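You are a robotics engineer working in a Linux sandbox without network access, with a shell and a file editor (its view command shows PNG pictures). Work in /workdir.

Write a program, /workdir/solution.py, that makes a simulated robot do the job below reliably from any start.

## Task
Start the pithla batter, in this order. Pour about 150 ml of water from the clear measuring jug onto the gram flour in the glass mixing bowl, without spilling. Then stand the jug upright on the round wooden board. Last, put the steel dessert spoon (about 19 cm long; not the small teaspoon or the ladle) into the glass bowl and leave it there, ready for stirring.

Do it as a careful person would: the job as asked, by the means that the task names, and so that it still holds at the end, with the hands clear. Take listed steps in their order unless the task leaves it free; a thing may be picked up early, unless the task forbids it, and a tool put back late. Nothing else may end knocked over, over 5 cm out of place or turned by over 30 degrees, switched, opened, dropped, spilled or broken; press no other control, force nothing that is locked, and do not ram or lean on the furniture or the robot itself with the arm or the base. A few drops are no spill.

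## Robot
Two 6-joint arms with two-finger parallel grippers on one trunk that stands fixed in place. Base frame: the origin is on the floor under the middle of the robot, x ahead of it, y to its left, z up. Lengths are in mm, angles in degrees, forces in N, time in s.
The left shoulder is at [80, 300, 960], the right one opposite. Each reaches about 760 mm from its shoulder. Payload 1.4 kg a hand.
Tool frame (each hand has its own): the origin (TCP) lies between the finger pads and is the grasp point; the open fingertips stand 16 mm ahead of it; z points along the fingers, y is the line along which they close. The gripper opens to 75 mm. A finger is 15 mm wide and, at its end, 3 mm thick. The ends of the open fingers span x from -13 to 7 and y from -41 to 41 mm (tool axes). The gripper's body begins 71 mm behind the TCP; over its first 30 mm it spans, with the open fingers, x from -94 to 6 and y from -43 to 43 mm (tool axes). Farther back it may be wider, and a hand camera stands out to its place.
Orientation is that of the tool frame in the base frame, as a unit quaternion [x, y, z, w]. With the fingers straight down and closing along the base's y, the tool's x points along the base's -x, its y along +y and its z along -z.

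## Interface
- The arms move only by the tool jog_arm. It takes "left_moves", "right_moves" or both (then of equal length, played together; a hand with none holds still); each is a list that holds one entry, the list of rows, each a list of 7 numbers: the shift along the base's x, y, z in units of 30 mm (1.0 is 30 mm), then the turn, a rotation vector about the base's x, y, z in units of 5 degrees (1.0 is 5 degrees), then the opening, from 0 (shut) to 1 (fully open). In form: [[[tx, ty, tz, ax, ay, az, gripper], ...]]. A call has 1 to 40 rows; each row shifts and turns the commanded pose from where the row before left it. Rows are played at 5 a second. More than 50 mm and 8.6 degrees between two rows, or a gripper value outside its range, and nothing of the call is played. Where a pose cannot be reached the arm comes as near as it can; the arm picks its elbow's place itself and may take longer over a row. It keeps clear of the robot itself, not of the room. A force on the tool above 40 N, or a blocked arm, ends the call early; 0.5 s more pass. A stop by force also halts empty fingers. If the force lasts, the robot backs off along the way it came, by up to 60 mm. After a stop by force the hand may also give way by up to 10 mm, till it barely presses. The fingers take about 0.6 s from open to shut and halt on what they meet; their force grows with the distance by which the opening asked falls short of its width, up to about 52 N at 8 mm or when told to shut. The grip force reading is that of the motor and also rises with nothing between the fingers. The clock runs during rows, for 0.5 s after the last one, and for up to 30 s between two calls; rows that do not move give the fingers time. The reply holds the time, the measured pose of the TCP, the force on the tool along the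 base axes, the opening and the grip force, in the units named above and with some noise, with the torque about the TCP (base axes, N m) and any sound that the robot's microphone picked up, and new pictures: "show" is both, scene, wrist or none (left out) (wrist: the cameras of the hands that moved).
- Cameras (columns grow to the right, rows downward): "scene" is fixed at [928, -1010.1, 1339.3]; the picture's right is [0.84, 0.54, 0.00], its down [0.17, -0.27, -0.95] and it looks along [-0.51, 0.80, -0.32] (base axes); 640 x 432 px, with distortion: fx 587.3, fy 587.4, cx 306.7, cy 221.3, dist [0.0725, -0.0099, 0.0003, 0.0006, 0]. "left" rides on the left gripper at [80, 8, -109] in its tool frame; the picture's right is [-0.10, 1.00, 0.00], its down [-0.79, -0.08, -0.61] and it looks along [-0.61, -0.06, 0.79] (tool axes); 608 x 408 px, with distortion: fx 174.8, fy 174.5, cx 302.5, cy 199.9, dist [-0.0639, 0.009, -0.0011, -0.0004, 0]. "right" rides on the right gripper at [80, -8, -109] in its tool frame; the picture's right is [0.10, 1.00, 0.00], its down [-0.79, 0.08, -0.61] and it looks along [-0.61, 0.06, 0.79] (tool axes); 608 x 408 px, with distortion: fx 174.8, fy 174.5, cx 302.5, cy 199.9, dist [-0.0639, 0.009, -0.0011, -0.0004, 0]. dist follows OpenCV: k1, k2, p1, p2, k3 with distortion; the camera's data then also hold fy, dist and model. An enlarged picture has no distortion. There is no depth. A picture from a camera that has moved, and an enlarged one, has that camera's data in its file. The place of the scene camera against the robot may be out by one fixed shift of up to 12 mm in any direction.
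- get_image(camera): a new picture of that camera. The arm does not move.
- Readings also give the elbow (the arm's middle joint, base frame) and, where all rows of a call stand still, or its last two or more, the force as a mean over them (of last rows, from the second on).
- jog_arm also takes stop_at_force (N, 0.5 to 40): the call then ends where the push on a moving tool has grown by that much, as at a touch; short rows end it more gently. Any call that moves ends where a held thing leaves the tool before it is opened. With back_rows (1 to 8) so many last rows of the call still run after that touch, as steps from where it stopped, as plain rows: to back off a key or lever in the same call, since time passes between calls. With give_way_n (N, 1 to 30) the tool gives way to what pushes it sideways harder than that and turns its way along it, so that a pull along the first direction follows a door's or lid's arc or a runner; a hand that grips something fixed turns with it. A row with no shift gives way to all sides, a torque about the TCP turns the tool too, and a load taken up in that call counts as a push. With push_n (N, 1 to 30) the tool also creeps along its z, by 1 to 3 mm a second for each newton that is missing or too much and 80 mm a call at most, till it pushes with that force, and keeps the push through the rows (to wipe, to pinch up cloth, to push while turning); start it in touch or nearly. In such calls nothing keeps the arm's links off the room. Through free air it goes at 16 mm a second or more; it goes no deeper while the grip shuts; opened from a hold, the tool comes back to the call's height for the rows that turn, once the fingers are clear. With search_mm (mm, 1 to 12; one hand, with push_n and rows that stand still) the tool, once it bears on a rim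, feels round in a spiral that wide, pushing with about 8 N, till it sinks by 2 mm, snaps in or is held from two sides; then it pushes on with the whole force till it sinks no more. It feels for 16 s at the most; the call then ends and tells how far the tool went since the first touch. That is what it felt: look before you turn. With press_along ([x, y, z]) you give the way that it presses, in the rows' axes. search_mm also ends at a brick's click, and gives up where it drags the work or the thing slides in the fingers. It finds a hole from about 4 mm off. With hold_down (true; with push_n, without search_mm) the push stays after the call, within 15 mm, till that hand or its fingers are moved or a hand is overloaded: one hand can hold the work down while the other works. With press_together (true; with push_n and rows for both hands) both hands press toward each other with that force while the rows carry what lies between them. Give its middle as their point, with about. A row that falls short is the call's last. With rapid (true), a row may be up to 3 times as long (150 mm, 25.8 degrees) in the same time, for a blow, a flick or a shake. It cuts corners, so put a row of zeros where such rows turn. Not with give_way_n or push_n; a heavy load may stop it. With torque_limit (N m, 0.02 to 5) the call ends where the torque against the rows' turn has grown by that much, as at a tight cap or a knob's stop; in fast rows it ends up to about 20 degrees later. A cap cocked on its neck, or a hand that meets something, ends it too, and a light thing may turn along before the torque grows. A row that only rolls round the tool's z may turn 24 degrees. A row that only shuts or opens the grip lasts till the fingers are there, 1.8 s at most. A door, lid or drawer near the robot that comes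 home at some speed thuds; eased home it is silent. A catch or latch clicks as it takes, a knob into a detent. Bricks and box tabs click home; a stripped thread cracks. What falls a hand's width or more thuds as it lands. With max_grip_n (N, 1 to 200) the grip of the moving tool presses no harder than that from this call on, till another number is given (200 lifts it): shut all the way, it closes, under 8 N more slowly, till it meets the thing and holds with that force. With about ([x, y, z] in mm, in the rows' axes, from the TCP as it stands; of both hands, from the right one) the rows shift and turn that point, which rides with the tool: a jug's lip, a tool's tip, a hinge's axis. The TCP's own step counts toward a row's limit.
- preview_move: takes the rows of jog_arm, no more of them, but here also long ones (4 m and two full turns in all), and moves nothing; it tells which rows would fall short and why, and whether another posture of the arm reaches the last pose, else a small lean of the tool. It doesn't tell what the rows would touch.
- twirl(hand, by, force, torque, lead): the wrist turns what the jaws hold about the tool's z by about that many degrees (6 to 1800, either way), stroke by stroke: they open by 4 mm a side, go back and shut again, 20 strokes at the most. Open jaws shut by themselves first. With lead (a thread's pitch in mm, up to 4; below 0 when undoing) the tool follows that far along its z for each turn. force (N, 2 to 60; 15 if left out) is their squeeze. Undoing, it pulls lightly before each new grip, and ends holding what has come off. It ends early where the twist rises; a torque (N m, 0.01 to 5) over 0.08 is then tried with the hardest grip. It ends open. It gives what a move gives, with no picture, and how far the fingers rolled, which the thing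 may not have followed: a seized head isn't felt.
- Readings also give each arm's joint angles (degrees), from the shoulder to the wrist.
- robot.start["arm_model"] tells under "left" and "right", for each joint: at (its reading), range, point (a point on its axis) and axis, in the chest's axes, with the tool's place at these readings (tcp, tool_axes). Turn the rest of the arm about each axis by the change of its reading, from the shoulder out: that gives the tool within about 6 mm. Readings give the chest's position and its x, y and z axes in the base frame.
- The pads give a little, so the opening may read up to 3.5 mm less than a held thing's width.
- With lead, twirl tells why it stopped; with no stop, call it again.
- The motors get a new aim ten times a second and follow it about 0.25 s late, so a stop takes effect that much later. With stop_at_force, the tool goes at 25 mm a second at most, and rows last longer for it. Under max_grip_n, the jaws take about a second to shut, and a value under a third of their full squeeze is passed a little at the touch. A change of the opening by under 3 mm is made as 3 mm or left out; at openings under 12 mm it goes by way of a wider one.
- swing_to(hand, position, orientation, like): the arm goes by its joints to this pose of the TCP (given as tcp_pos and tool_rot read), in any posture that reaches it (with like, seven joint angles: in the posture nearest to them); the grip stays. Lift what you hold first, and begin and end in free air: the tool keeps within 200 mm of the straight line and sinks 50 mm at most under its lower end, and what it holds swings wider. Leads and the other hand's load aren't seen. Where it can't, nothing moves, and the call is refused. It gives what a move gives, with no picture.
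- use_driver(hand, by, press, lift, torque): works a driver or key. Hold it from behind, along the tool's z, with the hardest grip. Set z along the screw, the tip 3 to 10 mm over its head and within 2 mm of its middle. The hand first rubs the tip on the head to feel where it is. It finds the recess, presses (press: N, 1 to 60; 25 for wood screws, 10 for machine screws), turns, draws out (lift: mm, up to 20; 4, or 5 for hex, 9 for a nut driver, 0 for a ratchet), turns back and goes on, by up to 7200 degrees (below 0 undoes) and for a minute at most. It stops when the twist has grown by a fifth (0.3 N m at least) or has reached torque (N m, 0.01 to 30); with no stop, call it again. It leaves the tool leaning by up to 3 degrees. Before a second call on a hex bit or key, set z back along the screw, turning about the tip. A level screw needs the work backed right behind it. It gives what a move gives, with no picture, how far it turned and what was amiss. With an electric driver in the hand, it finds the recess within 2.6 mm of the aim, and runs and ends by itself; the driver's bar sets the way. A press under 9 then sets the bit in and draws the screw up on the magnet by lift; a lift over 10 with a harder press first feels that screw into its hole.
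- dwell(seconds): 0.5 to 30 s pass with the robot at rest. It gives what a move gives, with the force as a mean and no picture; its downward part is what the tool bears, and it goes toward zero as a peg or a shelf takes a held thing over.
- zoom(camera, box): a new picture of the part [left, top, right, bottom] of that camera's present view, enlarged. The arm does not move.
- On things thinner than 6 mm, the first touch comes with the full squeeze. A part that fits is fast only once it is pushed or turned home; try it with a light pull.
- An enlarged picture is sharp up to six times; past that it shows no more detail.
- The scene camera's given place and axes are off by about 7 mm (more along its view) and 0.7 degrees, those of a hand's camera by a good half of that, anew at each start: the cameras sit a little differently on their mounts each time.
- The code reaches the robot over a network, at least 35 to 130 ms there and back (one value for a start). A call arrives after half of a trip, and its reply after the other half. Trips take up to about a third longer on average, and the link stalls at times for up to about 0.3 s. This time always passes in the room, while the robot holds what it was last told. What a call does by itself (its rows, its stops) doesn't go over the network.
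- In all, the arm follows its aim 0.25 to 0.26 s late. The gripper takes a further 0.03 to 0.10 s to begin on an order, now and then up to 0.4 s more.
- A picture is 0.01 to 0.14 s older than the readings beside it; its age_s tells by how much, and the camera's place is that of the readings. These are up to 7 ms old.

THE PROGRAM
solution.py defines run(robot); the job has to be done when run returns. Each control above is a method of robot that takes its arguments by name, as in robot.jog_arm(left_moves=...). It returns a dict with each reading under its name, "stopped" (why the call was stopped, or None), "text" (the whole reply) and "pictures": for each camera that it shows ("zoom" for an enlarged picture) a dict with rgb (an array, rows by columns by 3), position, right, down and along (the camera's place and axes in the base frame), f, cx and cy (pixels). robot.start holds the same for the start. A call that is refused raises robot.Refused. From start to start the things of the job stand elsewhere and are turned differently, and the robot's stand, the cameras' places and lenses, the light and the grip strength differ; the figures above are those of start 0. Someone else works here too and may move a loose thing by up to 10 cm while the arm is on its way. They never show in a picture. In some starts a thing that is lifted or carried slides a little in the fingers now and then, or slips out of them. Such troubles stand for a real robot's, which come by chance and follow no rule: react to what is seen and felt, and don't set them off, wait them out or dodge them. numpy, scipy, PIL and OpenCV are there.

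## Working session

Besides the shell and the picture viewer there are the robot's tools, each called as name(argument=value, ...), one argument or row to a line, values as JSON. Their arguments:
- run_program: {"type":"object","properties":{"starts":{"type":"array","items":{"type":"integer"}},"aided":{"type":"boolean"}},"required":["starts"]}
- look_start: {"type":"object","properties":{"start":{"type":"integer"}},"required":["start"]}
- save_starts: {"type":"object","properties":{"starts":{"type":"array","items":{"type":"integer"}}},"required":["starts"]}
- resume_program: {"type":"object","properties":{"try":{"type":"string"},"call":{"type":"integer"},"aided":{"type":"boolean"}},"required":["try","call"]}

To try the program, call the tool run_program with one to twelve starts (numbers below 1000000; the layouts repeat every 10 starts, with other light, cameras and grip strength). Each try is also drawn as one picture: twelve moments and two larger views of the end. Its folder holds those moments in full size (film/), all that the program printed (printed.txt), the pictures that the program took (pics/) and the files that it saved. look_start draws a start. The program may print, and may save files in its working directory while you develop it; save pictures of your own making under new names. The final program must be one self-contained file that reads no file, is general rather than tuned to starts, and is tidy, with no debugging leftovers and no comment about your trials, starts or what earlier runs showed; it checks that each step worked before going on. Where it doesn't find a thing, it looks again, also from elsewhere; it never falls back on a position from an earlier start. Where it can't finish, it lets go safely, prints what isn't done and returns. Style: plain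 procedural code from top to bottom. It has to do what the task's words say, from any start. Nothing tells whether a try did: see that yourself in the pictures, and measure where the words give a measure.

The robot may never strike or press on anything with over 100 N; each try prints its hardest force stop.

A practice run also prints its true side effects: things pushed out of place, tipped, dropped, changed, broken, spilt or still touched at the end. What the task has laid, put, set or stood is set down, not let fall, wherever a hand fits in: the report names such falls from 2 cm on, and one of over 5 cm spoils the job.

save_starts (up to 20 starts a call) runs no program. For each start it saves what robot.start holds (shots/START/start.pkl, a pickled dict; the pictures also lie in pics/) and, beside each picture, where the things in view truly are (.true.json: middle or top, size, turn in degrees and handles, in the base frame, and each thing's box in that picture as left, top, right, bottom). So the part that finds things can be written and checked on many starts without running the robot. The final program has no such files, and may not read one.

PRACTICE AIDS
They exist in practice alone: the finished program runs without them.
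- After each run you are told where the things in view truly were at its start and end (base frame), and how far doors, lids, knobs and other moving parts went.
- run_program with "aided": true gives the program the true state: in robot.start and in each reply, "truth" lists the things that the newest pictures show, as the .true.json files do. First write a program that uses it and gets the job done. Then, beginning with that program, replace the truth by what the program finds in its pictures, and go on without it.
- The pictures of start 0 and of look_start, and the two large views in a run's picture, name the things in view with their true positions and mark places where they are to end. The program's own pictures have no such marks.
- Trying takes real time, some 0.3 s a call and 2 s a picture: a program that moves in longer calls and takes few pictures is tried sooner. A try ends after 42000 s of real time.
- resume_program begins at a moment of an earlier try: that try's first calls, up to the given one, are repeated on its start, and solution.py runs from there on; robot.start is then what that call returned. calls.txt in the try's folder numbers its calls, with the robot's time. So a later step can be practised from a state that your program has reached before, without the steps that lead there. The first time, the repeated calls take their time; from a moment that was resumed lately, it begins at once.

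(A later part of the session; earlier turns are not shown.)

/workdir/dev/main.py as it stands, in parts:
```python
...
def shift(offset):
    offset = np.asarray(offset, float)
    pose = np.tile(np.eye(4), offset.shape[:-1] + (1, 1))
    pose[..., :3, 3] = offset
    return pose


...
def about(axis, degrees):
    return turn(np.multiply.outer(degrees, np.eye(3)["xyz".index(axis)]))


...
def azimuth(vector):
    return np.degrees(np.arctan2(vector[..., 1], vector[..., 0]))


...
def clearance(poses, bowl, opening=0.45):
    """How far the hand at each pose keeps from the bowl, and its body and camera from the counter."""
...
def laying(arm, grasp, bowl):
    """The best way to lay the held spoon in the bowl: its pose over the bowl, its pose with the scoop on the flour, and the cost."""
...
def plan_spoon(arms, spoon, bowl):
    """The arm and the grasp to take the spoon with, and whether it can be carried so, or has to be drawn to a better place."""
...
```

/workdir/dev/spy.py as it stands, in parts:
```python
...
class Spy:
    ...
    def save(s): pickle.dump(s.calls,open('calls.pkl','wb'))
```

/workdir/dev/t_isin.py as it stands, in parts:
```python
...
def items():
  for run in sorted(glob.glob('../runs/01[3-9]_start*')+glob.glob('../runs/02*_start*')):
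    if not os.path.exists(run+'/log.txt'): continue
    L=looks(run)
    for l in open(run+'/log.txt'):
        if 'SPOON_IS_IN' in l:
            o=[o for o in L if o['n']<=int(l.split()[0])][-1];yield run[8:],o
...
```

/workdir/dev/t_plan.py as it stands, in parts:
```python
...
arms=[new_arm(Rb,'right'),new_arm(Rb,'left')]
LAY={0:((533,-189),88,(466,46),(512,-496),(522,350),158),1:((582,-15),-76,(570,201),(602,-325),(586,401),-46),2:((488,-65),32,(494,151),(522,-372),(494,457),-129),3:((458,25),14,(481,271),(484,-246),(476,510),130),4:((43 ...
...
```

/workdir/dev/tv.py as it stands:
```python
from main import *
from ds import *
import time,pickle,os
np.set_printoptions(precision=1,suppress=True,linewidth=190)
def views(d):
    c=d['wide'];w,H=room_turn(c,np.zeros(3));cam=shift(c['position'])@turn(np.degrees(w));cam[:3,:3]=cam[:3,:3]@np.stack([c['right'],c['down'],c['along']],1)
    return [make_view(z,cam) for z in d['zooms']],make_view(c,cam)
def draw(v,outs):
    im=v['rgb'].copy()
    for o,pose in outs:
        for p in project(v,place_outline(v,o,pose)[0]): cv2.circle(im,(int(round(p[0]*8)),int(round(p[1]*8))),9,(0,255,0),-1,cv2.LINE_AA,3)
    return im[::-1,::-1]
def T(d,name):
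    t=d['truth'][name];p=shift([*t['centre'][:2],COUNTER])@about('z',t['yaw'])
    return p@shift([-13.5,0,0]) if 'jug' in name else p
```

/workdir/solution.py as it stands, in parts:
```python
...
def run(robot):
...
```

```bash
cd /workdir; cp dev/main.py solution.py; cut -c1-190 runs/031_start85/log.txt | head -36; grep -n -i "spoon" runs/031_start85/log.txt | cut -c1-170
```

```text
  2  53.4 mount right True [-5.1  4.4 -2.4]
  4  54.5 mount left True [-6.7  1.9  0. ]
  6  55.6 spot r board 0.99 0.99 (505,-381,855)0 d(2,-0)0
  8  57.4 spot l bowl 0.69 0.76 (459,238,853)-0 d(6,4)0
 12  59.5 spot r jug 0.48 0.39 0.43 0.41 0.43 0.75 lead1.83 (529,51,858)-28 d(2,-4)-0
 12  59.5 PICK right a-38 az 22 room 29
 13  59.5 LADLE [609. 120. 885. -83.] jug {'centre': [539.0, 49.0, 922.0], 'yaw': -28.0, 'tilt': 0}
 15  67.3 see_jug 0.56 (531,61,859)-28 d(4,6)-0
 19  70.7 see_jug 0.64 (528,61,859)-28 d(1,6)-0
 23  76.6 grip 6.4
 24  76.6 LADLE [603. 114. 885. -79.] jug {'centre': [526.0, 41.0, 926.0], 'yaw': -29.0, 'tilt': 5}
 26  79.1 held 0.52 tilt 3.7 (5) read 4.5 w6.4 G r54 a-36 z122 az52 p40 tip [ 456.   91. 1010.] dc [ 2.  5. 12.]
 28  80.7 spot l board 0.82 0.88 (511,-377,850)0 d(8,4)0
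 30  81.8 spot l bowl 0.74 0.80 (458,238,854)0 d(5,4)0
 34  85.3 LADLE [597. 107. 885. -76.] jug {'centre': [513.0, 22.0, 942.0], 'yaw': -48.0, 'tilt': 2}
 39  91.8 spot l board 0.83 0.83 (512,-378,850)0 d(9,3)0
 41  93.0 spot l bowl 0.77 0.79 (458,238,854)-0 d(5,4)0
 41  93.0 SET right [476.  14. 850.] -72
 43  94.1 held 0.59 tilt 0.5 (1) read 1.4 w6.4 G r55 a-35 z122 az51 p41 tip [ 452.   78. 1025.] dc [ 1.  4. 10.]
 52 101.7 touch True from 993 to 982 thing z 860 [2.  5.6 3.6] w6.4
 58 109.5 spot r board 0.99 0.99 (506,-383,856)-0 d(3,-2)0
 60 110.7 spot l bowl 0.78 0.79 (457,238,854)-0 d(4,4)0
 62 111.8 spot r jug 0.63 0.65 lead2.33 (482,9,857)-72 d(4,-1)0
 64 114.8 spot l bowl 0.79 0.79 (458,238,854)-0 d(5,4)0
 64 114.8 PICK left a-38 az -22 room 34
 67 119.4 see_jug 0.53 (489,20,853)-72 d(10,10)0
 71 122.7 see_jug 0.57 (492,21,852)-72 d(13,11)0
 76 129.2 grip 6.1
 79 131.6 held 0.56 tilt 4.7 (6) read 9.0 w6.1 G r54 a-34 z123 az54 p41 tip [ 464.   96. 1006.] dc [11.  9.  3.]
  call 80 STOP stopped in row 6 (left hand): the held thing left the tool; the commanded pose is now the measured one ['stopped in row 6 (left hand): the held thing left the tool; the comman
 80 133.8 PRINT Mishap: the jug slipped out of the fingers.
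 84 139.2 spot r board 0.99 0.99 (505,-382,855)0 d(2,-1)0
 86 140.3 spot l bowl 0.75 0.76 (458,238,854)0 d(5,4)0
 88 141.5 spot r jug 0.62 0.75 lead2.36 (468,-4,858)-72 d(2,-2)-1
 90 144.3 spot l bowl 0.75 0.78 (458,238,855)0 d(5,4)0
 90 144.3 PICK left a-38 az -22 room 33
90:250 305.8 spot l spoon 0.91 0.92 (494,580,855)81 d(5,0)-0
91:250 305.8 PICK spoon left a-52 lean0 [0.57, 0.0, -0.82] room 32 clear 36
93:255 312.7 see_spoon 0.70 (491,581,856)81 d(2,2)-0
94:259 316.2 see_spoon 0.76 (490,582,849)81 d(1,2)0
97:272 328.2 SLIDE spoon [15.  0.]
103:303 364.8 SPOON_IS_IN 0.51
104:304 366.9 PRINT Done: 140 ml are poured, the jug stands on the board and the spoon is in the bowl.
```

```bash
cd /workdir/dev; cat > t_lay.py <<'E'
from t_plan import *
import main as M
for k,l in LAY.items():
    b=np.array([*l[2],850.]);S=shift([*l[4],850])@about('z',l[5])@shift([63,0,0]);o=[]
    for op in (0.45,0.7):
        M.PAST_SCOOP=op;w,g,sure=M.plan_spoon(arms,S,b);ov,rest,c=M.laying(arms[w],g,b)
        o.append('%s a%.0f sure%d b%.0f c%.1f clear %.0f'%(arms[w]['side'][0],g[0,3],sure,azimuth(rest[:3,0]),c,M.clearance((rest@g)[None],b,0.7)[0]))
    print(k,' | '.join(o))
E
python3 t_lay.py; awk 'length>145{print FILENAME": "FNR": "length}' main.py; cmp main.py ../solution.py && cp main.py main_final3.py
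```

```text
0 l a-52 sure1 b90 c2.0 clear 11 | l a-52 sure1 b90 c2.0 clear 11
1 l a-82 sure1 b-90 c0.6 clear 18 | l a-66 sure1 b-75 c0.7 clear 22
2 l a-52 sure1 b120 c2.0 clear 11 | l a-52 sure1 b120 c2.0 clear 11
3 l a-52 sure1 b105 c0.0 clear 22 | l a-52 sure1 b105 c0.0 clear 22
4 l a-66 sure1 b0 c0.2 clear 19 | l a-66 sure1 b-90 c0.4 clear 19
5 l a-52 sure1 b45 c0.0 clear 30 | l a-52 sure1 b45 c0.0 clear 30
6 l a-82 sure1 b45 c1.4 clear 14 | l a-82 sure1 b-90 c2.4 clear 14
8 l a-82 sure1 b30 c1.4 clear 14 | l a-82 sure1 b30 c2.4 clear 14
9 l a-52 sure1 b60 c0.6 clear 20 | l a-52 sure1 b165 c0.3 clear 24
```

run_program(
  starts=[80,91,92,83,84,95,86,98,89,90],
)

```text
start 80: the program ran to its end; ended at 270 s after 259 calls; force stops 0; side effects: none; picture: runs/032_start80/film.png
truly, at the start (base frame, mm): measuring jug middle [533.0, -189.0, 922.0], turned 88.0 degrees; glass mixing bowl middle [466.0, 46.0, 890.0], turned 10.0 degrees; round rolling board middle [512.0, -496.0, 861.0], turned 132.0 degrees; spoon middle [522.0, 350.0, 859.0], turned 158.0 degrees; teaspoon middle [728.0, 208.0, 857.0], turned 88.0 degrees; spice box lid middle [745.0, 403.0, 857.0], turned -90.0 degrees; big burner knob middle [656.0, -440.0, 906.0], turned to 0.0 degrees (shut 0.0, open 170.0); kitchen scale tare button middle [682.0, 594.0, 869.0], slid to -0.0 (shut 0.0, open 2.0); chopped onion bowl middle [800.0, 193.0, 868.0], turned -90.0 degrees; pot cupboard drawer middle [670.0, -140.0, 726.0], slid to 0.0 (shut 0.0, open 575.0); top brown cabinet drawer middle [671.0, 600.0, 728.0], slid to 0.0 (shut 0.0, open 575.0); chopped green chilli bowl middle [795.0, 98.0, 868.0], turned -90.0 degrees
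truly, at the end (base frame, mm): measuring jug middle [493.0, -498.0, 944.0], turned -136.0 degrees; glass mixing bowl middle [462.0, 54.0, 890.0], turned 9.0 degrees; round rolling board middle [512.0, -496.0, 861.0], turned 132.0 degrees; spoon middle [461.0, 20.0, 907.0], turned 81.0 degrees
truly, parts that move: big burner knob turns from 0 (shut) to 170 (open) degrees: 0 at the start, 0 to 0 on the way, 0 at the end; kitchen scale tare button slides from 0 (shut) to 2 (open) mm: -0 at the start, -0 to -0 on the way, -0 at the end; pot cupboard drawer slides from 0 (shut) to 575 (open) mm: 0 at the start, 0 to 0 on the way, 0 at the end; top brown cabinet drawer slides from 0 (shut) to 575 (open) mm: 0 at the start, 0 to 0 on the way, 0 at the end; second brown cabinet drawer slides from 0 (shut) to 575 (open) mm: 0 at the start, 0 to 0 on the way, 0 at the end
Done: 153 ml are poured, the jug stands on the board and the spoon is in the bowl.

start 91: the program ran to its end; ended at 297 s after 283 calls; force stops 0; side effects: none; picture: runs/032_start91/film.png
truly, at the start (base frame, mm): measuring jug middle [582.0, -15.0, 922.0], turned -77.0 degrees; glass mixing bowl middle [570.0, 201.0, 890.0], turned -8.0 degrees; round rolling board middle [602.0, -325.0, 861.0], turned -130.0 degrees; spoon middle [586.0, 401.0, 859.0], turned -46.0 degrees; teaspoon middle [775.0, 315.0, 857.0], turned 88.0 degrees; big burner knob middle [756.0, -440.0, 906.0], turned to 0.0 degrees (shut 0.0, open 170.0); pot cupboard drawer middle [770.0, -140.0, 726.0], slid to 0.0 (shut 0.0, open 575.0); spice box lid middle [792.0, 510.0, 857.0], turned -90.0 degrees; ladle middle [747.0, 100.0, 894.0], turned -86.0 degrees
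truly, at the end (base frame, mm): measuring jug middle [587.0, -329.0, 944.0], turned -170.0 degrees; glass mixing bowl middle [570.0, 200.0, 890.0], turned -10.0 degrees; round rolling board middle [602.0, -325.0, 861.0], turned -130.0 degrees; spoon middle [572.0, 233.0, 907.0], turned -100.0 degrees
truly, parts that move: big burner knob turns from 0 (shut) to 170 (open) degrees: 0 at the start, 0 to 0 on the way, 0 at the end; pot cupboard drawer slides from 0 (shut) to 575 (open) mm: 0 at the start, 0 to 0 on the way, 0 at the end; kitchen scale tare button slides from 0 (shut) to 2 (open) mm: -0 at the start, -0 to -0 on the way, -0 at the end; top brown cabinet drawer slides from 0 (shut) to 575 (open) mm: 0 at the start, 0 to 0 on the way, 0 at the end; second brown cabinet drawer slides from 0 (shut) to 575 (open) mm: 0 at the start, 0 to 0 on the way, 0 at the end
Done: 158 ml are poured, the jug stands on the board and the spoon is in the bowl.

start 92: the program ran to its end; ended at 269 s after 251 calls; force stops 0; side effects: none; picture: runs/032_start92/film.png
truly, at the start (base frame, mm): measuring jug middle [488.0, -65.0, 922.0], turned 32.0 degrees; glass mixing bowl middle [494.0, 151.0, 890.0], turned 94.0 degrees; round rolling board middle [522.0, -372.0, 861.0], turned 122.0 degrees; spoon middle [494.0, 457.0, 859.0], turned -129.0 degrees; big burner knob middle [656.0, -440.0, 906.0], turned to 0.0 degrees (shut 0.0, open 170.0); pot cupboard drawer middle [670.0, -140.0, 726.0], slid to 0.0 (shut 0.0, open 575.0); teaspoon middle [685.0, 315.0, 857.0], turned 88.0 degrees; ladle middle [657.0, 100.0, 894.0], turned -86.0 degrees; spice box lid middle [702.0, 510.0, 857.0], turned -90.0 degrees
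truly, at the end (base frame, mm): measuring jug middle [521.0, -388.0, 944.0], turned -109.0 degrees; glass mixing bowl middle [494.0, 151.0, 890.0], turned 94.0 degrees; round rolling board middle [522.0, -372.0, 861.0], turned 122.0 degrees; spoon middle [519.0, 174.0, 907.0], turned -135.0 degrees
truly, parts that move: big burner knob turns from 0 (shut) to 170 (open) degrees: 0 at the start, 0 to 0 on the way, 0 at the end; pot cupboard drawer slides from 0 (shut) to 575 (open) mm: 0 at the start, 0 to 0 on the way, 0 at the end; small burner knob turns from 0 (shut) to 170 (open) degrees: 0 at the start, 0 to 0 on the way, 0 at the end; kitchen scale tare button slides from 0 (shut) to 2 (open) mm: -0 at the start, -0 to -0 on the way, -0 at the end; top brown cabinet drawer slides from 0 (shut) to 575 (open) mm: 0 at the start, 0 to 0 on the way, 0 at the end; second brown cabinet drawer slides from 0 (shut) to 575 (open) mm: 0 at the start, 0 to 0 on the way, 0 at the end
Mishap: the spoon was not where it was expected.
Done: 141 ml are poured, the jug stands on the board and the spoon is in the bowl.

start 83: the program ran to its end; ended at 312 s after 283 calls; force stops 0; side effects: none; picture: runs/032_start83/film.png
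truly, at the start (base frame, mm): measuring jug middle [458.0, 25.0, 922.0], turned 14.0 degrees; glass mixing bowl middle [481.0, 271.0, 890.0], turned 1.0 degrees; round rolling board middle [484.0, -246.0, 861.0], turned 82.0 degrees; spoon middle [476.0, 510.0, 859.0], turned 130.0 degrees; big burner knob middle [656.0, -390.0, 906.0], turned to 0.0 degrees (shut 0.0, open 170.0); teaspoon middle [677.0, 365.0, 857.0], turned 88.0 degrees; ladle middle [649.0, 150.0, 894.0], turned -86.0 degrees; chopped green chilli bowl middle [744.0, 255.0, 868.0], turned -90.0 degrees; chopped onion bowl middle [749.0, 350.0, 868.0], turned -90.0 degrees; pot cupboard drawer middle [670.0, -90.0, 726.0], slid to 0.0 (shut 0.0, open 575.0)
truly, at the end (base frame, mm): measuring jug middle [484.0, -248.0, 944.0], turned 135.0 degrees; glass mixing bowl middle [481.0, 271.0, 890.0], turned 1.0 degrees; round rolling board middle [484.0, -246.0, 861.0], turned 82.0 degrees; spoon middle [492.0, 240.0, 907.0], turned 108.0 degrees; big burner knob middle [656.0, -390.0, 906.0], turned to 0.0 degrees (shut 0.0, open 170.0)
truly, parts that move: big burner knob turns from 0 (shut) to 170 (open) degrees: 0 at the start, 0 to 0 on the way, 0 at the end; pot cupboard drawer slides from 0 (shut) to 575 (open) mm: 0 at the start, 0 to 0 on the way, 0 at the end; kitchen scale tare button slides from 0 (shut) to 2 (open) mm: -0 at the start, -0 to -0 on the way, -0 at the end; top brown cabinet drawer slides from 0 (shut) to 575 (open) mm: 0 at the start, 0 to 0 on the way, 0 at the end; second brown cabinet drawer slides from 0 (shut) to 575 (open) mm: 0 at the start, 0 to 0 on the way, 0 at the end
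Done: 150 ml are poured, the jug stands on the board and the spoon is in the bowl.

start 84: the program ran to its end; ended at 324 s after 296 calls; force stops 0; side effects: none; picture: runs/032_start84/film.png
truly, at the start (base frame, mm): measuring jug middle [436.0, -158.0, 922.0], turned -175.0 degrees; glass mixing bowl middle [455.0, 92.0, 890.0], turned 152.0 degrees; round rolling board middle [461.0, -502.0, 861.0], turned -175.0 degrees; spoon middle [407.0, 274.0, 859.0], turned -1.0 degrees; big burner knob middle [606.0, -440.0, 906.0], turned to 0.0 degrees (shut 0.0, open 170.0); teaspoon middle [678.0, 185.0, 857.0], turned 88.0 degrees; spice box lid middle [695.0, 380.0, 857.0], turned -90.0 degrees; pot cupboard drawer middle [620.0, -140.0, 726.0], slid to 0.0 (shut 0.0, open 575.0); ladle middle [650.0, -30.0, 894.0], turned -86.0 degrees; kitchen scale tare button middle [632.0, 571.0, 869.0], slid to -0.0 (shut 0.0, open 2.0); chopped onion bowl middle [750.0, 170.0, 868.0], turned -90.0 degrees; top brown cabinet drawer middle [621.0, 600.0, 728.0], slid to 0.0 (shut 0.0, open 575.0); chopped green chilli bowl middle [745.0, 75.0, 868.0], turned -90.0 degrees; big burner pan support middle [795.0, -440.0, 964.0], turned -90.0 degrees; steel kadai pan middle [795.0, -440.0, 1036.0], turned -65.0 degrees
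truly, at the end (base frame, mm): measuring jug middle [448.0, -506.0, 944.0], turned -132.0 degrees; glass mixing bowl middle [455.0, 92.0, 890.0], turned 152.0 degrees; round rolling board middle [461.0, -502.0, 861.0], turned -175.0 degrees; spoon middle [427.0, 75.0, 907.0], turned 31.0 degrees; big burner knob middle [606.0, -440.0, 906.0], turned to 0.0 degrees (shut 0.0, open 170.0)
truly, parts that move: big burner knob turns from 0 (shut) to 170 (open) degrees: 0 at the start, 0 to 0 on the way, 0 at the end; pot cupboard drawer slides from 0 (shut) to 575 (open) mm: 0 at the start, 0 to 0 on the way, 0 at the end; kitchen scale tare button slides from 0 (shut) to 2 (open) mm: -0 at the start, -0 to -0 on the way, -0 at the end; top brown cabinet drawer slides from 0 (shut) to 575 (open) mm: 0 at the start, 0 to 0 on the way, 0 at the end; small burner knob turns from 0 (shut) to 170 (open) degrees: 0 at the start, 0 to 0 on the way, 0 at the end
Mishap: the jug slipped out of the fingers.
Mishap: the spoon was not where it was expected.
Done: 151 ml are poured, the jug stands on the board and the spoon is in the bowl.

start 95: the program ran to its end; ended at 419 s after 377 calls; force stops 0; side effects: none; picture: runs/032_start95/film.png
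truly, at the start (base frame, mm): measuring jug middle [485.0, 5.0, 922.0], turned -15.0 degrees; glass mixing bowl middle [453.0, 234.0, 890.0], turned 97.0 degrees; round rolling board middle [503.0, -381.0, 861.0], turned -49.0 degrees; spoon middle [479.0, 517.0, 859.0], turned 81.0 degrees; big burner knob middle [606.0, -440.0, 906.0], turned to 0.0 degrees (shut 0.0, open 170.0); pot cupboard drawer middle [620.0, -140.0, 726.0], slid to 0.0 (shut 0.0, open 575.0); ladle middle [650.0, 138.0, 894.0], turned -86.0 degrees; teaspoon middle [678.0, 353.0, 857.0], turned 88.0 degrees
truly, at the end (base frame, mm): measuring jug middle [502.0, -374.0, 944.0], turned 130.0 degrees; glass mixing bowl middle [453.0, 234.0, 890.0], turned 97.0 degrees; round rolling board middle [503.0, -381.0, 861.0], turned -49.0 degrees; spoon middle [420.0, 240.0, 907.0], turned -16.0 degrees; big burner knob middle [606.0, -440.0, 906.0], turned to 0.0 degrees (shut 0.0, open 170.0)
truly, parts that move: big burner knob turns from 0 (shut) to 170 (open) degrees: 0 at the start, 0 to 0 on the way, 0 at the end; pot cupboard drawer slides from 0 (shut) to 575 (open) mm: 0 at the start, 0 to 0 on the way, 0 at the end; small burner knob turns from 0 (shut) to 170 (open) degrees: 0 at the start, 0 to 0 on the way, 0 at the end; kitchen scale tare button slides from 0 (shut) to 2 (open) mm: -0 at the start, -0 to -0 on the way, -0 at the end; top brown cabinet drawer slides from 0 (shut) to 575 (open) mm: 0 at the start, 0 to 0 on the way, 0 at the end; second brown cabinet drawer slides from 0 (shut) to 575 (open) mm: 0 at the start, 0 to 0 on the way, 0 at the end
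Mishap: the spoon was not where it was expected.
Done: 160 ml are poured, the jug stands on the board and the spoon is in the bowl.

start 86: the program ran to its end; ended at 315 s after 302 calls; force stops 0; side effects: none; picture: runs/032_start86/film.png
truly, at the start (base frame, mm): measuring jug middle [601.0, -129.0, 922.0], turned -158.0 degrees; glass mixing bowl middle [570.0, 99.0, 890.0], turned -21.0 degrees; round rolling board middle [599.0, -405.0, 861.0], turned 146.0 degrees; spoon middle [606.0, 358.0, 859.0], turned -26.0 degrees; big burner knob middle [756.0, -340.0, 906.0], turned to 0.0 degrees (shut 0.0, open 170.0); teaspoon middle [828.0, 234.0, 857.0], turned 88.0 degrees
truly, at the end (base frame, mm): measuring jug middle [594.0, -414.0, 944.0], turned -108.0 degrees; glass mixing bowl middle [570.0, 99.0, 890.0], turned -21.0 degrees; round rolling board middle [599.0, -405.0, 861.0], turned 146.0 degrees; spoon middle [566.0, 136.0, 908.0], turned -98.0 degrees
truly, parts that move: big burner knob turns from 0 (shut) to 170 (open) degrees: 0 at the start, 0 to 0 on the way, 0 at the end; pot cupboard drawer slides from 0 (shut) to 575 (open) mm: 0 at the start, 0 to 0 on the way, 0 at the end; small burner knob turns from 0 (shut) to 170 (open) degrees: 0 at the start, 0 to 0 on the way, 0 at the end; kitchen scale tare button slides from 0 (shut) to 2 (open) mm: -0 at the start, -0 to -0 on the way, -0 at the end; top brown cabinet drawer slides from 0 (shut) to 575 (open) mm: 0 at the start, 0 to 0 on the way, 0 at the end
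Mishap: the spoon slipped out of the fingers.
Mishap: the spoon slipped out of the fingers.
Done: 143 ml are poured, the jug stands on the board and the spoon is in the bowl.

start 98: the program ran to its end; ended at 193 s after 185 calls; force stops 0; side effects: none; picture: runs/032_start98/film.png
truly, at the start (base frame, mm): measuring jug middle [524.0, -254.0, 922.0], turned -8.0 degrees; glass mixing bowl middle [493.0, -66.0, 890.0], turned 4.0 degrees; round rolling board middle [550.0, -539.0, 861.0], turned -22.0 degrees; spoon middle [490.0, 102.0, 859.0], turned 24.0 degrees; kitchen scale tare button middle [682.0, 477.0, 869.0], slid to -0.0 (shut 0.0, open 2.0); spice box lid middle [745.0, 286.0, 857.0], turned -90.0 degrees; teaspoon middle [728.0, 91.0, 857.0], turned 88.0 degrees; big burner knob middle [656.0, -490.0, 906.0], turned to 0.0 degrees (shut 0.0, open 170.0); top brown cabinet drawer middle [671.0, 550.0, 728.0], slid to 0.0 (shut 0.0, open 575.0); pot cupboard drawer middle [670.0, -190.0, 726.0], slid to 0.0 (shut 0.0, open 575.0); ladle middle [700.0, -124.0, 894.0], turned -86.0 degrees; kitchen scale middle [765.0, 536.0, 859.0], turned -87.0 degrees
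truly, at the end (base frame, mm): measuring jug middle [550.0, -553.0, 944.0], turned -120.0 degrees; glass mixing bowl middle [494.0, -66.0, 890.0], turned 5.0 degrees; round rolling board middle [550.0, -539.0, 861.0], turned -22.0 degrees; spoon middle [458.0, -74.0, 905.0], turned 22.0 degrees
truly, parts that move: kitchen scale tare button slides from 0 (shut) to 2 (open) mm: -0 at the start, -0 to -0 on the way, -0 at the end; big burner knob turns from 0 (shut) to 170 (open) degrees: 0 at the start, 0 to 0 on the way, 0 at the end; top brown cabinet drawer slides from 0 (shut) to 575 (open) mm: 0 at the start, 0 to 0 on the way, 0 at the end; pot cupboard drawer slides from 0 (shut) to 575 (open) mm: 0 at the start, 0 to 0 on the way, 0 at the end; small burner knob turns from 0 (shut) to 170 (open) degrees: 0 at the start, 0 to 0 on the way, 0 at the end
Done: 142 ml are poured, the jug stands on the board and the spoon is in the bowl.

start 89: the program ran to its end; ended at 352 s after 337 calls; force stops 0; side effects: ladle was pushed out of place; picture: runs/032_start89/film.png
truly, at the start (base frame, mm): measuring jug middle [444.0, -58.0, 922.0], turned 87.0 degrees; glass mixing bowl middle [456.0, 169.0, 890.0], turned -6.0 degrees; round rolling board middle [518.0, -317.0, 861.0], turned 119.0 degrees; spoon middle [447.0, 447.0, 859.0], turned -60.0 degrees; teaspoon middle [663.0, 315.0, 857.0], turned 88.0 degrees; big burner knob middle [656.0, -440.0, 906.0], turned to 0.0 degrees (shut 0.0, open 170.0); pot cupboard drawer middle [670.0, -140.0, 726.0], slid to 0.0 (shut 0.0, open 575.0); chopped onion bowl middle [735.0, 300.0, 868.0], turned -90.0 degrees; spice box lid middle [680.0, 510.0, 857.0], turned -90.0 degrees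; ladle middle [635.0, 100.0, 894.0], turned -86.0 degrees
truly, at the end (base frame, mm): measuring jug middle [525.0, -339.0, 944.0], turned -111.0 degrees; glass mixing bowl middle [456.0, 169.0, 890.0], turned -6.0 degrees; round rolling board middle [518.0, -317.0, 861.0], turned 119.0 degrees; spoon middle [447.0, 204.0, 908.0], turned -73.0 degrees
truly, parts that move: big burner knob turns from 0 (shut) to 170 (open) degrees: 0 at the start, 0 to 0 on the way, 0 at the end; pot cupboard drawer slides from 0 (shut) to 575 (open) mm: 0 at the start, 0 to 0 on the way, 0 at the end; kitchen scale tare button slides from 0 (shut) to 2 (open) mm: -0 at the start, -0 to -0 on the way, -0 at the end; top brown cabinet drawer slides from 0 (shut) to 575 (open) mm: 0 at the start, 0 to 0 on the way, 0 at the end; second brown cabinet drawer slides from 0 (shut) to 575 (open) mm: 0 at the start, 0 to 0 on the way, 0 at the end
Mishap: the jug slipped out of the fingers.
Done: 154 ml are poured, the jug stands on the board and the spoon is in the bowl.

start 90: the program ran to its end; ended at 258 s after 248 calls; force stops 0; side effects: none; picture: runs/032_start90/film.png
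truly, at the start (base frame, mm): measuring jug middle [533.0, -189.0, 922.0], turned 88.0 degrees; glass mixing bowl middle [466.0, 46.0, 890.0], turned 10.0 degrees; round rolling board middle [512.0, -496.0, 861.0], turned 132.0 degrees; spoon middle [522.0, 350.0, 859.0], turned 158.0 degrees; teaspoon middle [728.0, 208.0, 857.0], turned 88.0 degrees; spice box lid middle [745.0, 403.0, 857.0], turned -90.0 degrees; big burner knob middle [656.0, -440.0, 906.0], turned to 0.0 degrees (shut 0.0, open 170.0); kitchen scale tare button middle [682.0, 594.0, 869.0], slid to -0.0 (shut 0.0, open 2.0); chopped onion bowl middle [800.0, 193.0, 868.0], turned -90.0 degrees; pot cupboard drawer middle [670.0, -140.0, 726.0], slid to 0.0 (shut 0.0, open 575.0); top brown cabinet drawer middle [671.0, 600.0, 728.0], slid to 0.0 (shut 0.0, open 575.0); chopped green chilli bowl middle [795.0, 98.0, 868.0], turned -90.0 degrees
truly, at the end (base frame, mm): measuring jug middle [492.0, -495.0, 944.0], turned -133.0 degrees; glass mixing bowl middle [463.0, 57.0, 890.0], turned 10.0 degrees; round rolling board middle [512.0, -496.0, 861.0], turned 132.0 degrees; spoon middle [461.0, 23.0, 907.0], turned 80.0 degrees
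truly, parts that move: big burner knob turns from 0 (shut) to 170 (open) degrees: 0 at the start, 0 to 0 on the way, 0 at the end; kitchen scale tare button slides from 0 (shut) to 2 (open) mm: -0 at the start, -0 to -0 on the way, -0 at the end; pot cupboard drawer slides from 0 (shut) to 575 (open) mm: 0 at the start, 0 to 0 on the way, 0 at the end; top brown cabinet drawer slides from 0 (shut) to 575 (open) mm: 0 at the start, 0 to 0 on the way, 0 at the end; small burner knob turns from 0 (shut) to 170 (open) degrees: 0 at the start, 0 to 0 on the way, 0 at the end; second brown cabinet drawer slides from 0 (shut) to 575 (open) mm: 0 at the start, 0 to 0 on the way, 0 at the end
Done: 150 ml are poured, the jug stands on the board and the spoon is in the bowl.
```

```bash
cd /workdir
cmp solution.py dev/main_final3.py && echo same; ls runs/032_start89; ls runs/032_start89/pics | wc -l; cat dev/t_level.py
```

```text
same
calls.txt
film
film.png
pics
printed.txt
solution.py
296
"""montage of the scale before and after pouring, from a run without logs"""
import sys,glob,json,cv2,numpy as np
ims=[]
for d in sorted(glob.glob('/workdir/runs/%s_start*'%sys.argv[1])):
    fs=[f for f in sorted(glob.glob(d+'/pics/*.png')) if '/000_' not in f and 'zoom' in f]
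    P=np.array([json.load(open(f[:-3]+'json'))['position'] for f in fs])
    calls=[l.split() for l in open(d+'/calls.txt')];zn=[int(c[0]) for c in calls if c[-1]=='zoom']
    # three views in a row from one place, three calls apart: a reading of the scale
    k=[i for i in range(len(fs)-2) if np.ptp(P[i:i+3],axis=0).max()<1.5 and zn[i+1]-zn[i]==3 and zn[i+2]-zn[i+1]==3]
    print(d[-7:],[zn[i] for i in k])
    for i in (k[0],k[-1]):
        im=cv2.imread(fs[i+1])[::-1,::-1].copy();im=im[:,100:520];im=np.clip(im.astype(float)*(110/im.mean()),0,255).astype(np.uint8).copy()
        cv2.putText(im,d[-2:]+(' before' if i==k[0] else ' after'),(5,20),0,0.7,(0,255,255),2);ims.append(im)
ims+=[ims[0]*0]*(-len(ims)%4)
cv2.imwrite('/workdir/pics/a.png',np.vstack([np.hstack(ims[i:i+4]) for i in range(0,len(ims),4)]))
```

View /workdir/runs/032_start89/film.png

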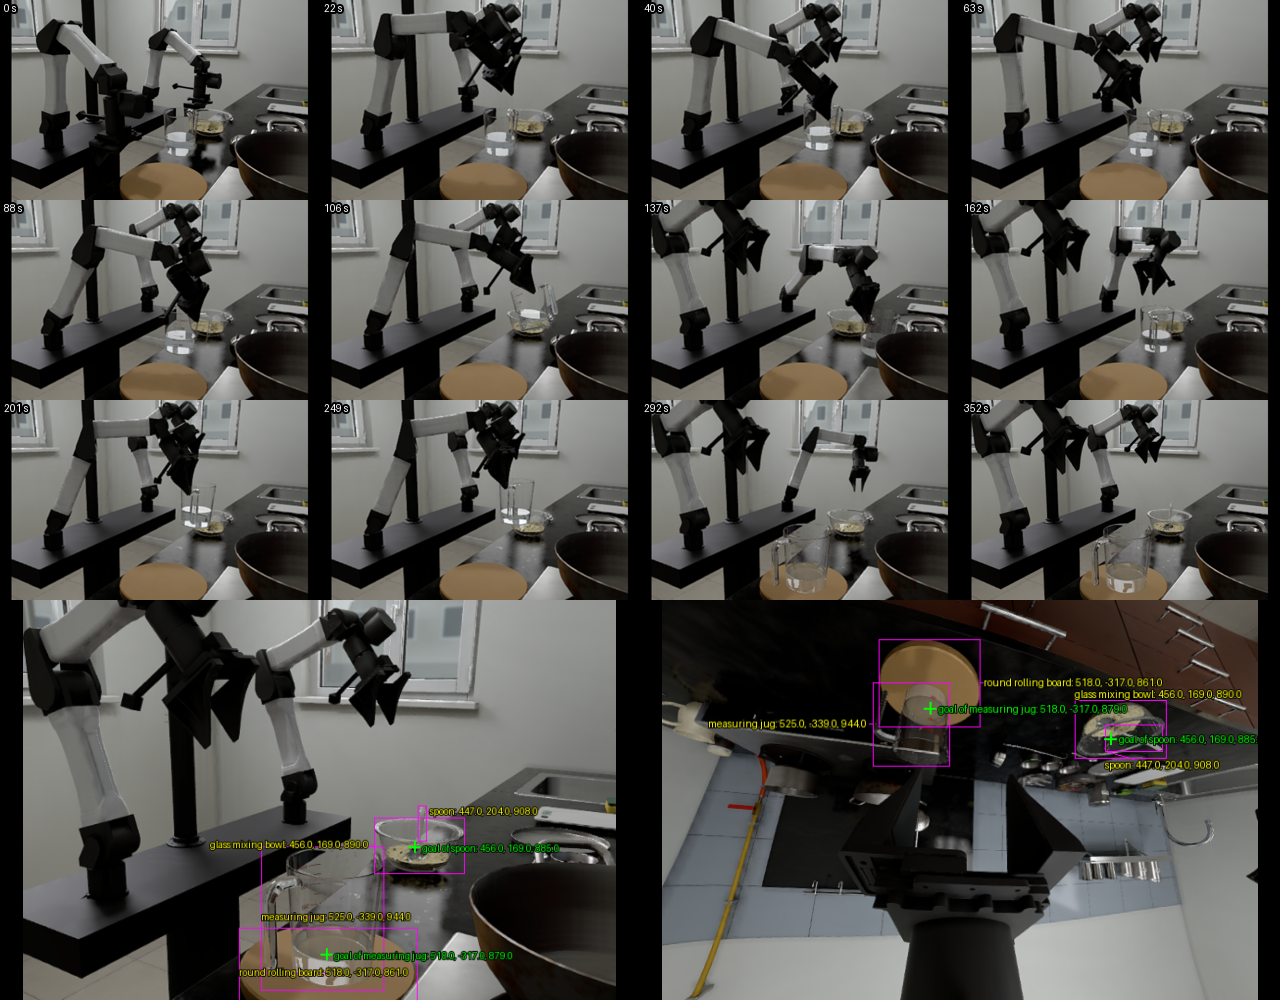

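```bash
cd /workdir; python3 dev/t_level.py 032; cp pics/a.png pics/level032.png; ls runs/032_start80/film; python3 - <<'E'
from PIL import Image,ImageDraw
import glob
ds=sorted(glob.glob('/workdir/runs/032_start*'));out=Image.new('RGB',(1600,1050))
for k,d in enumerate(ds):
    im=Image.open(sorted(glob.glob(d+'/film/*'))[-1]);w,h=im.size
    c=im.crop((int(w*.27),int(h*.33),int(w*.78),h)).resize((400,350),Image.LANCZOS);ImageDraw.Draw(c).text((5,5),d[-2:],fill='yellow');out.paste(c,(400*(k%4),350*(k//4)))
out.save('/workdir/pics/ends032.png')
E
```

```text
start80 [94, 141]
start83 [92, 136]
start84 [88, 126, 172]
start86 [91, 138]
start89 [93, 186, 232]
start90 [91, 135]
start91 [42, 87, 124]
start92 [88, 136]
start95 [84, 129, 172, 207]
start98 [36, 85]
00_0s.png
01_17s.png
02_35s.png
03_57s.png
04_74s.png
05_91s.png
06_110s.png
07_129s.png
08_157s.png
09_197s.png
10_231s.png
11_270s.png
```

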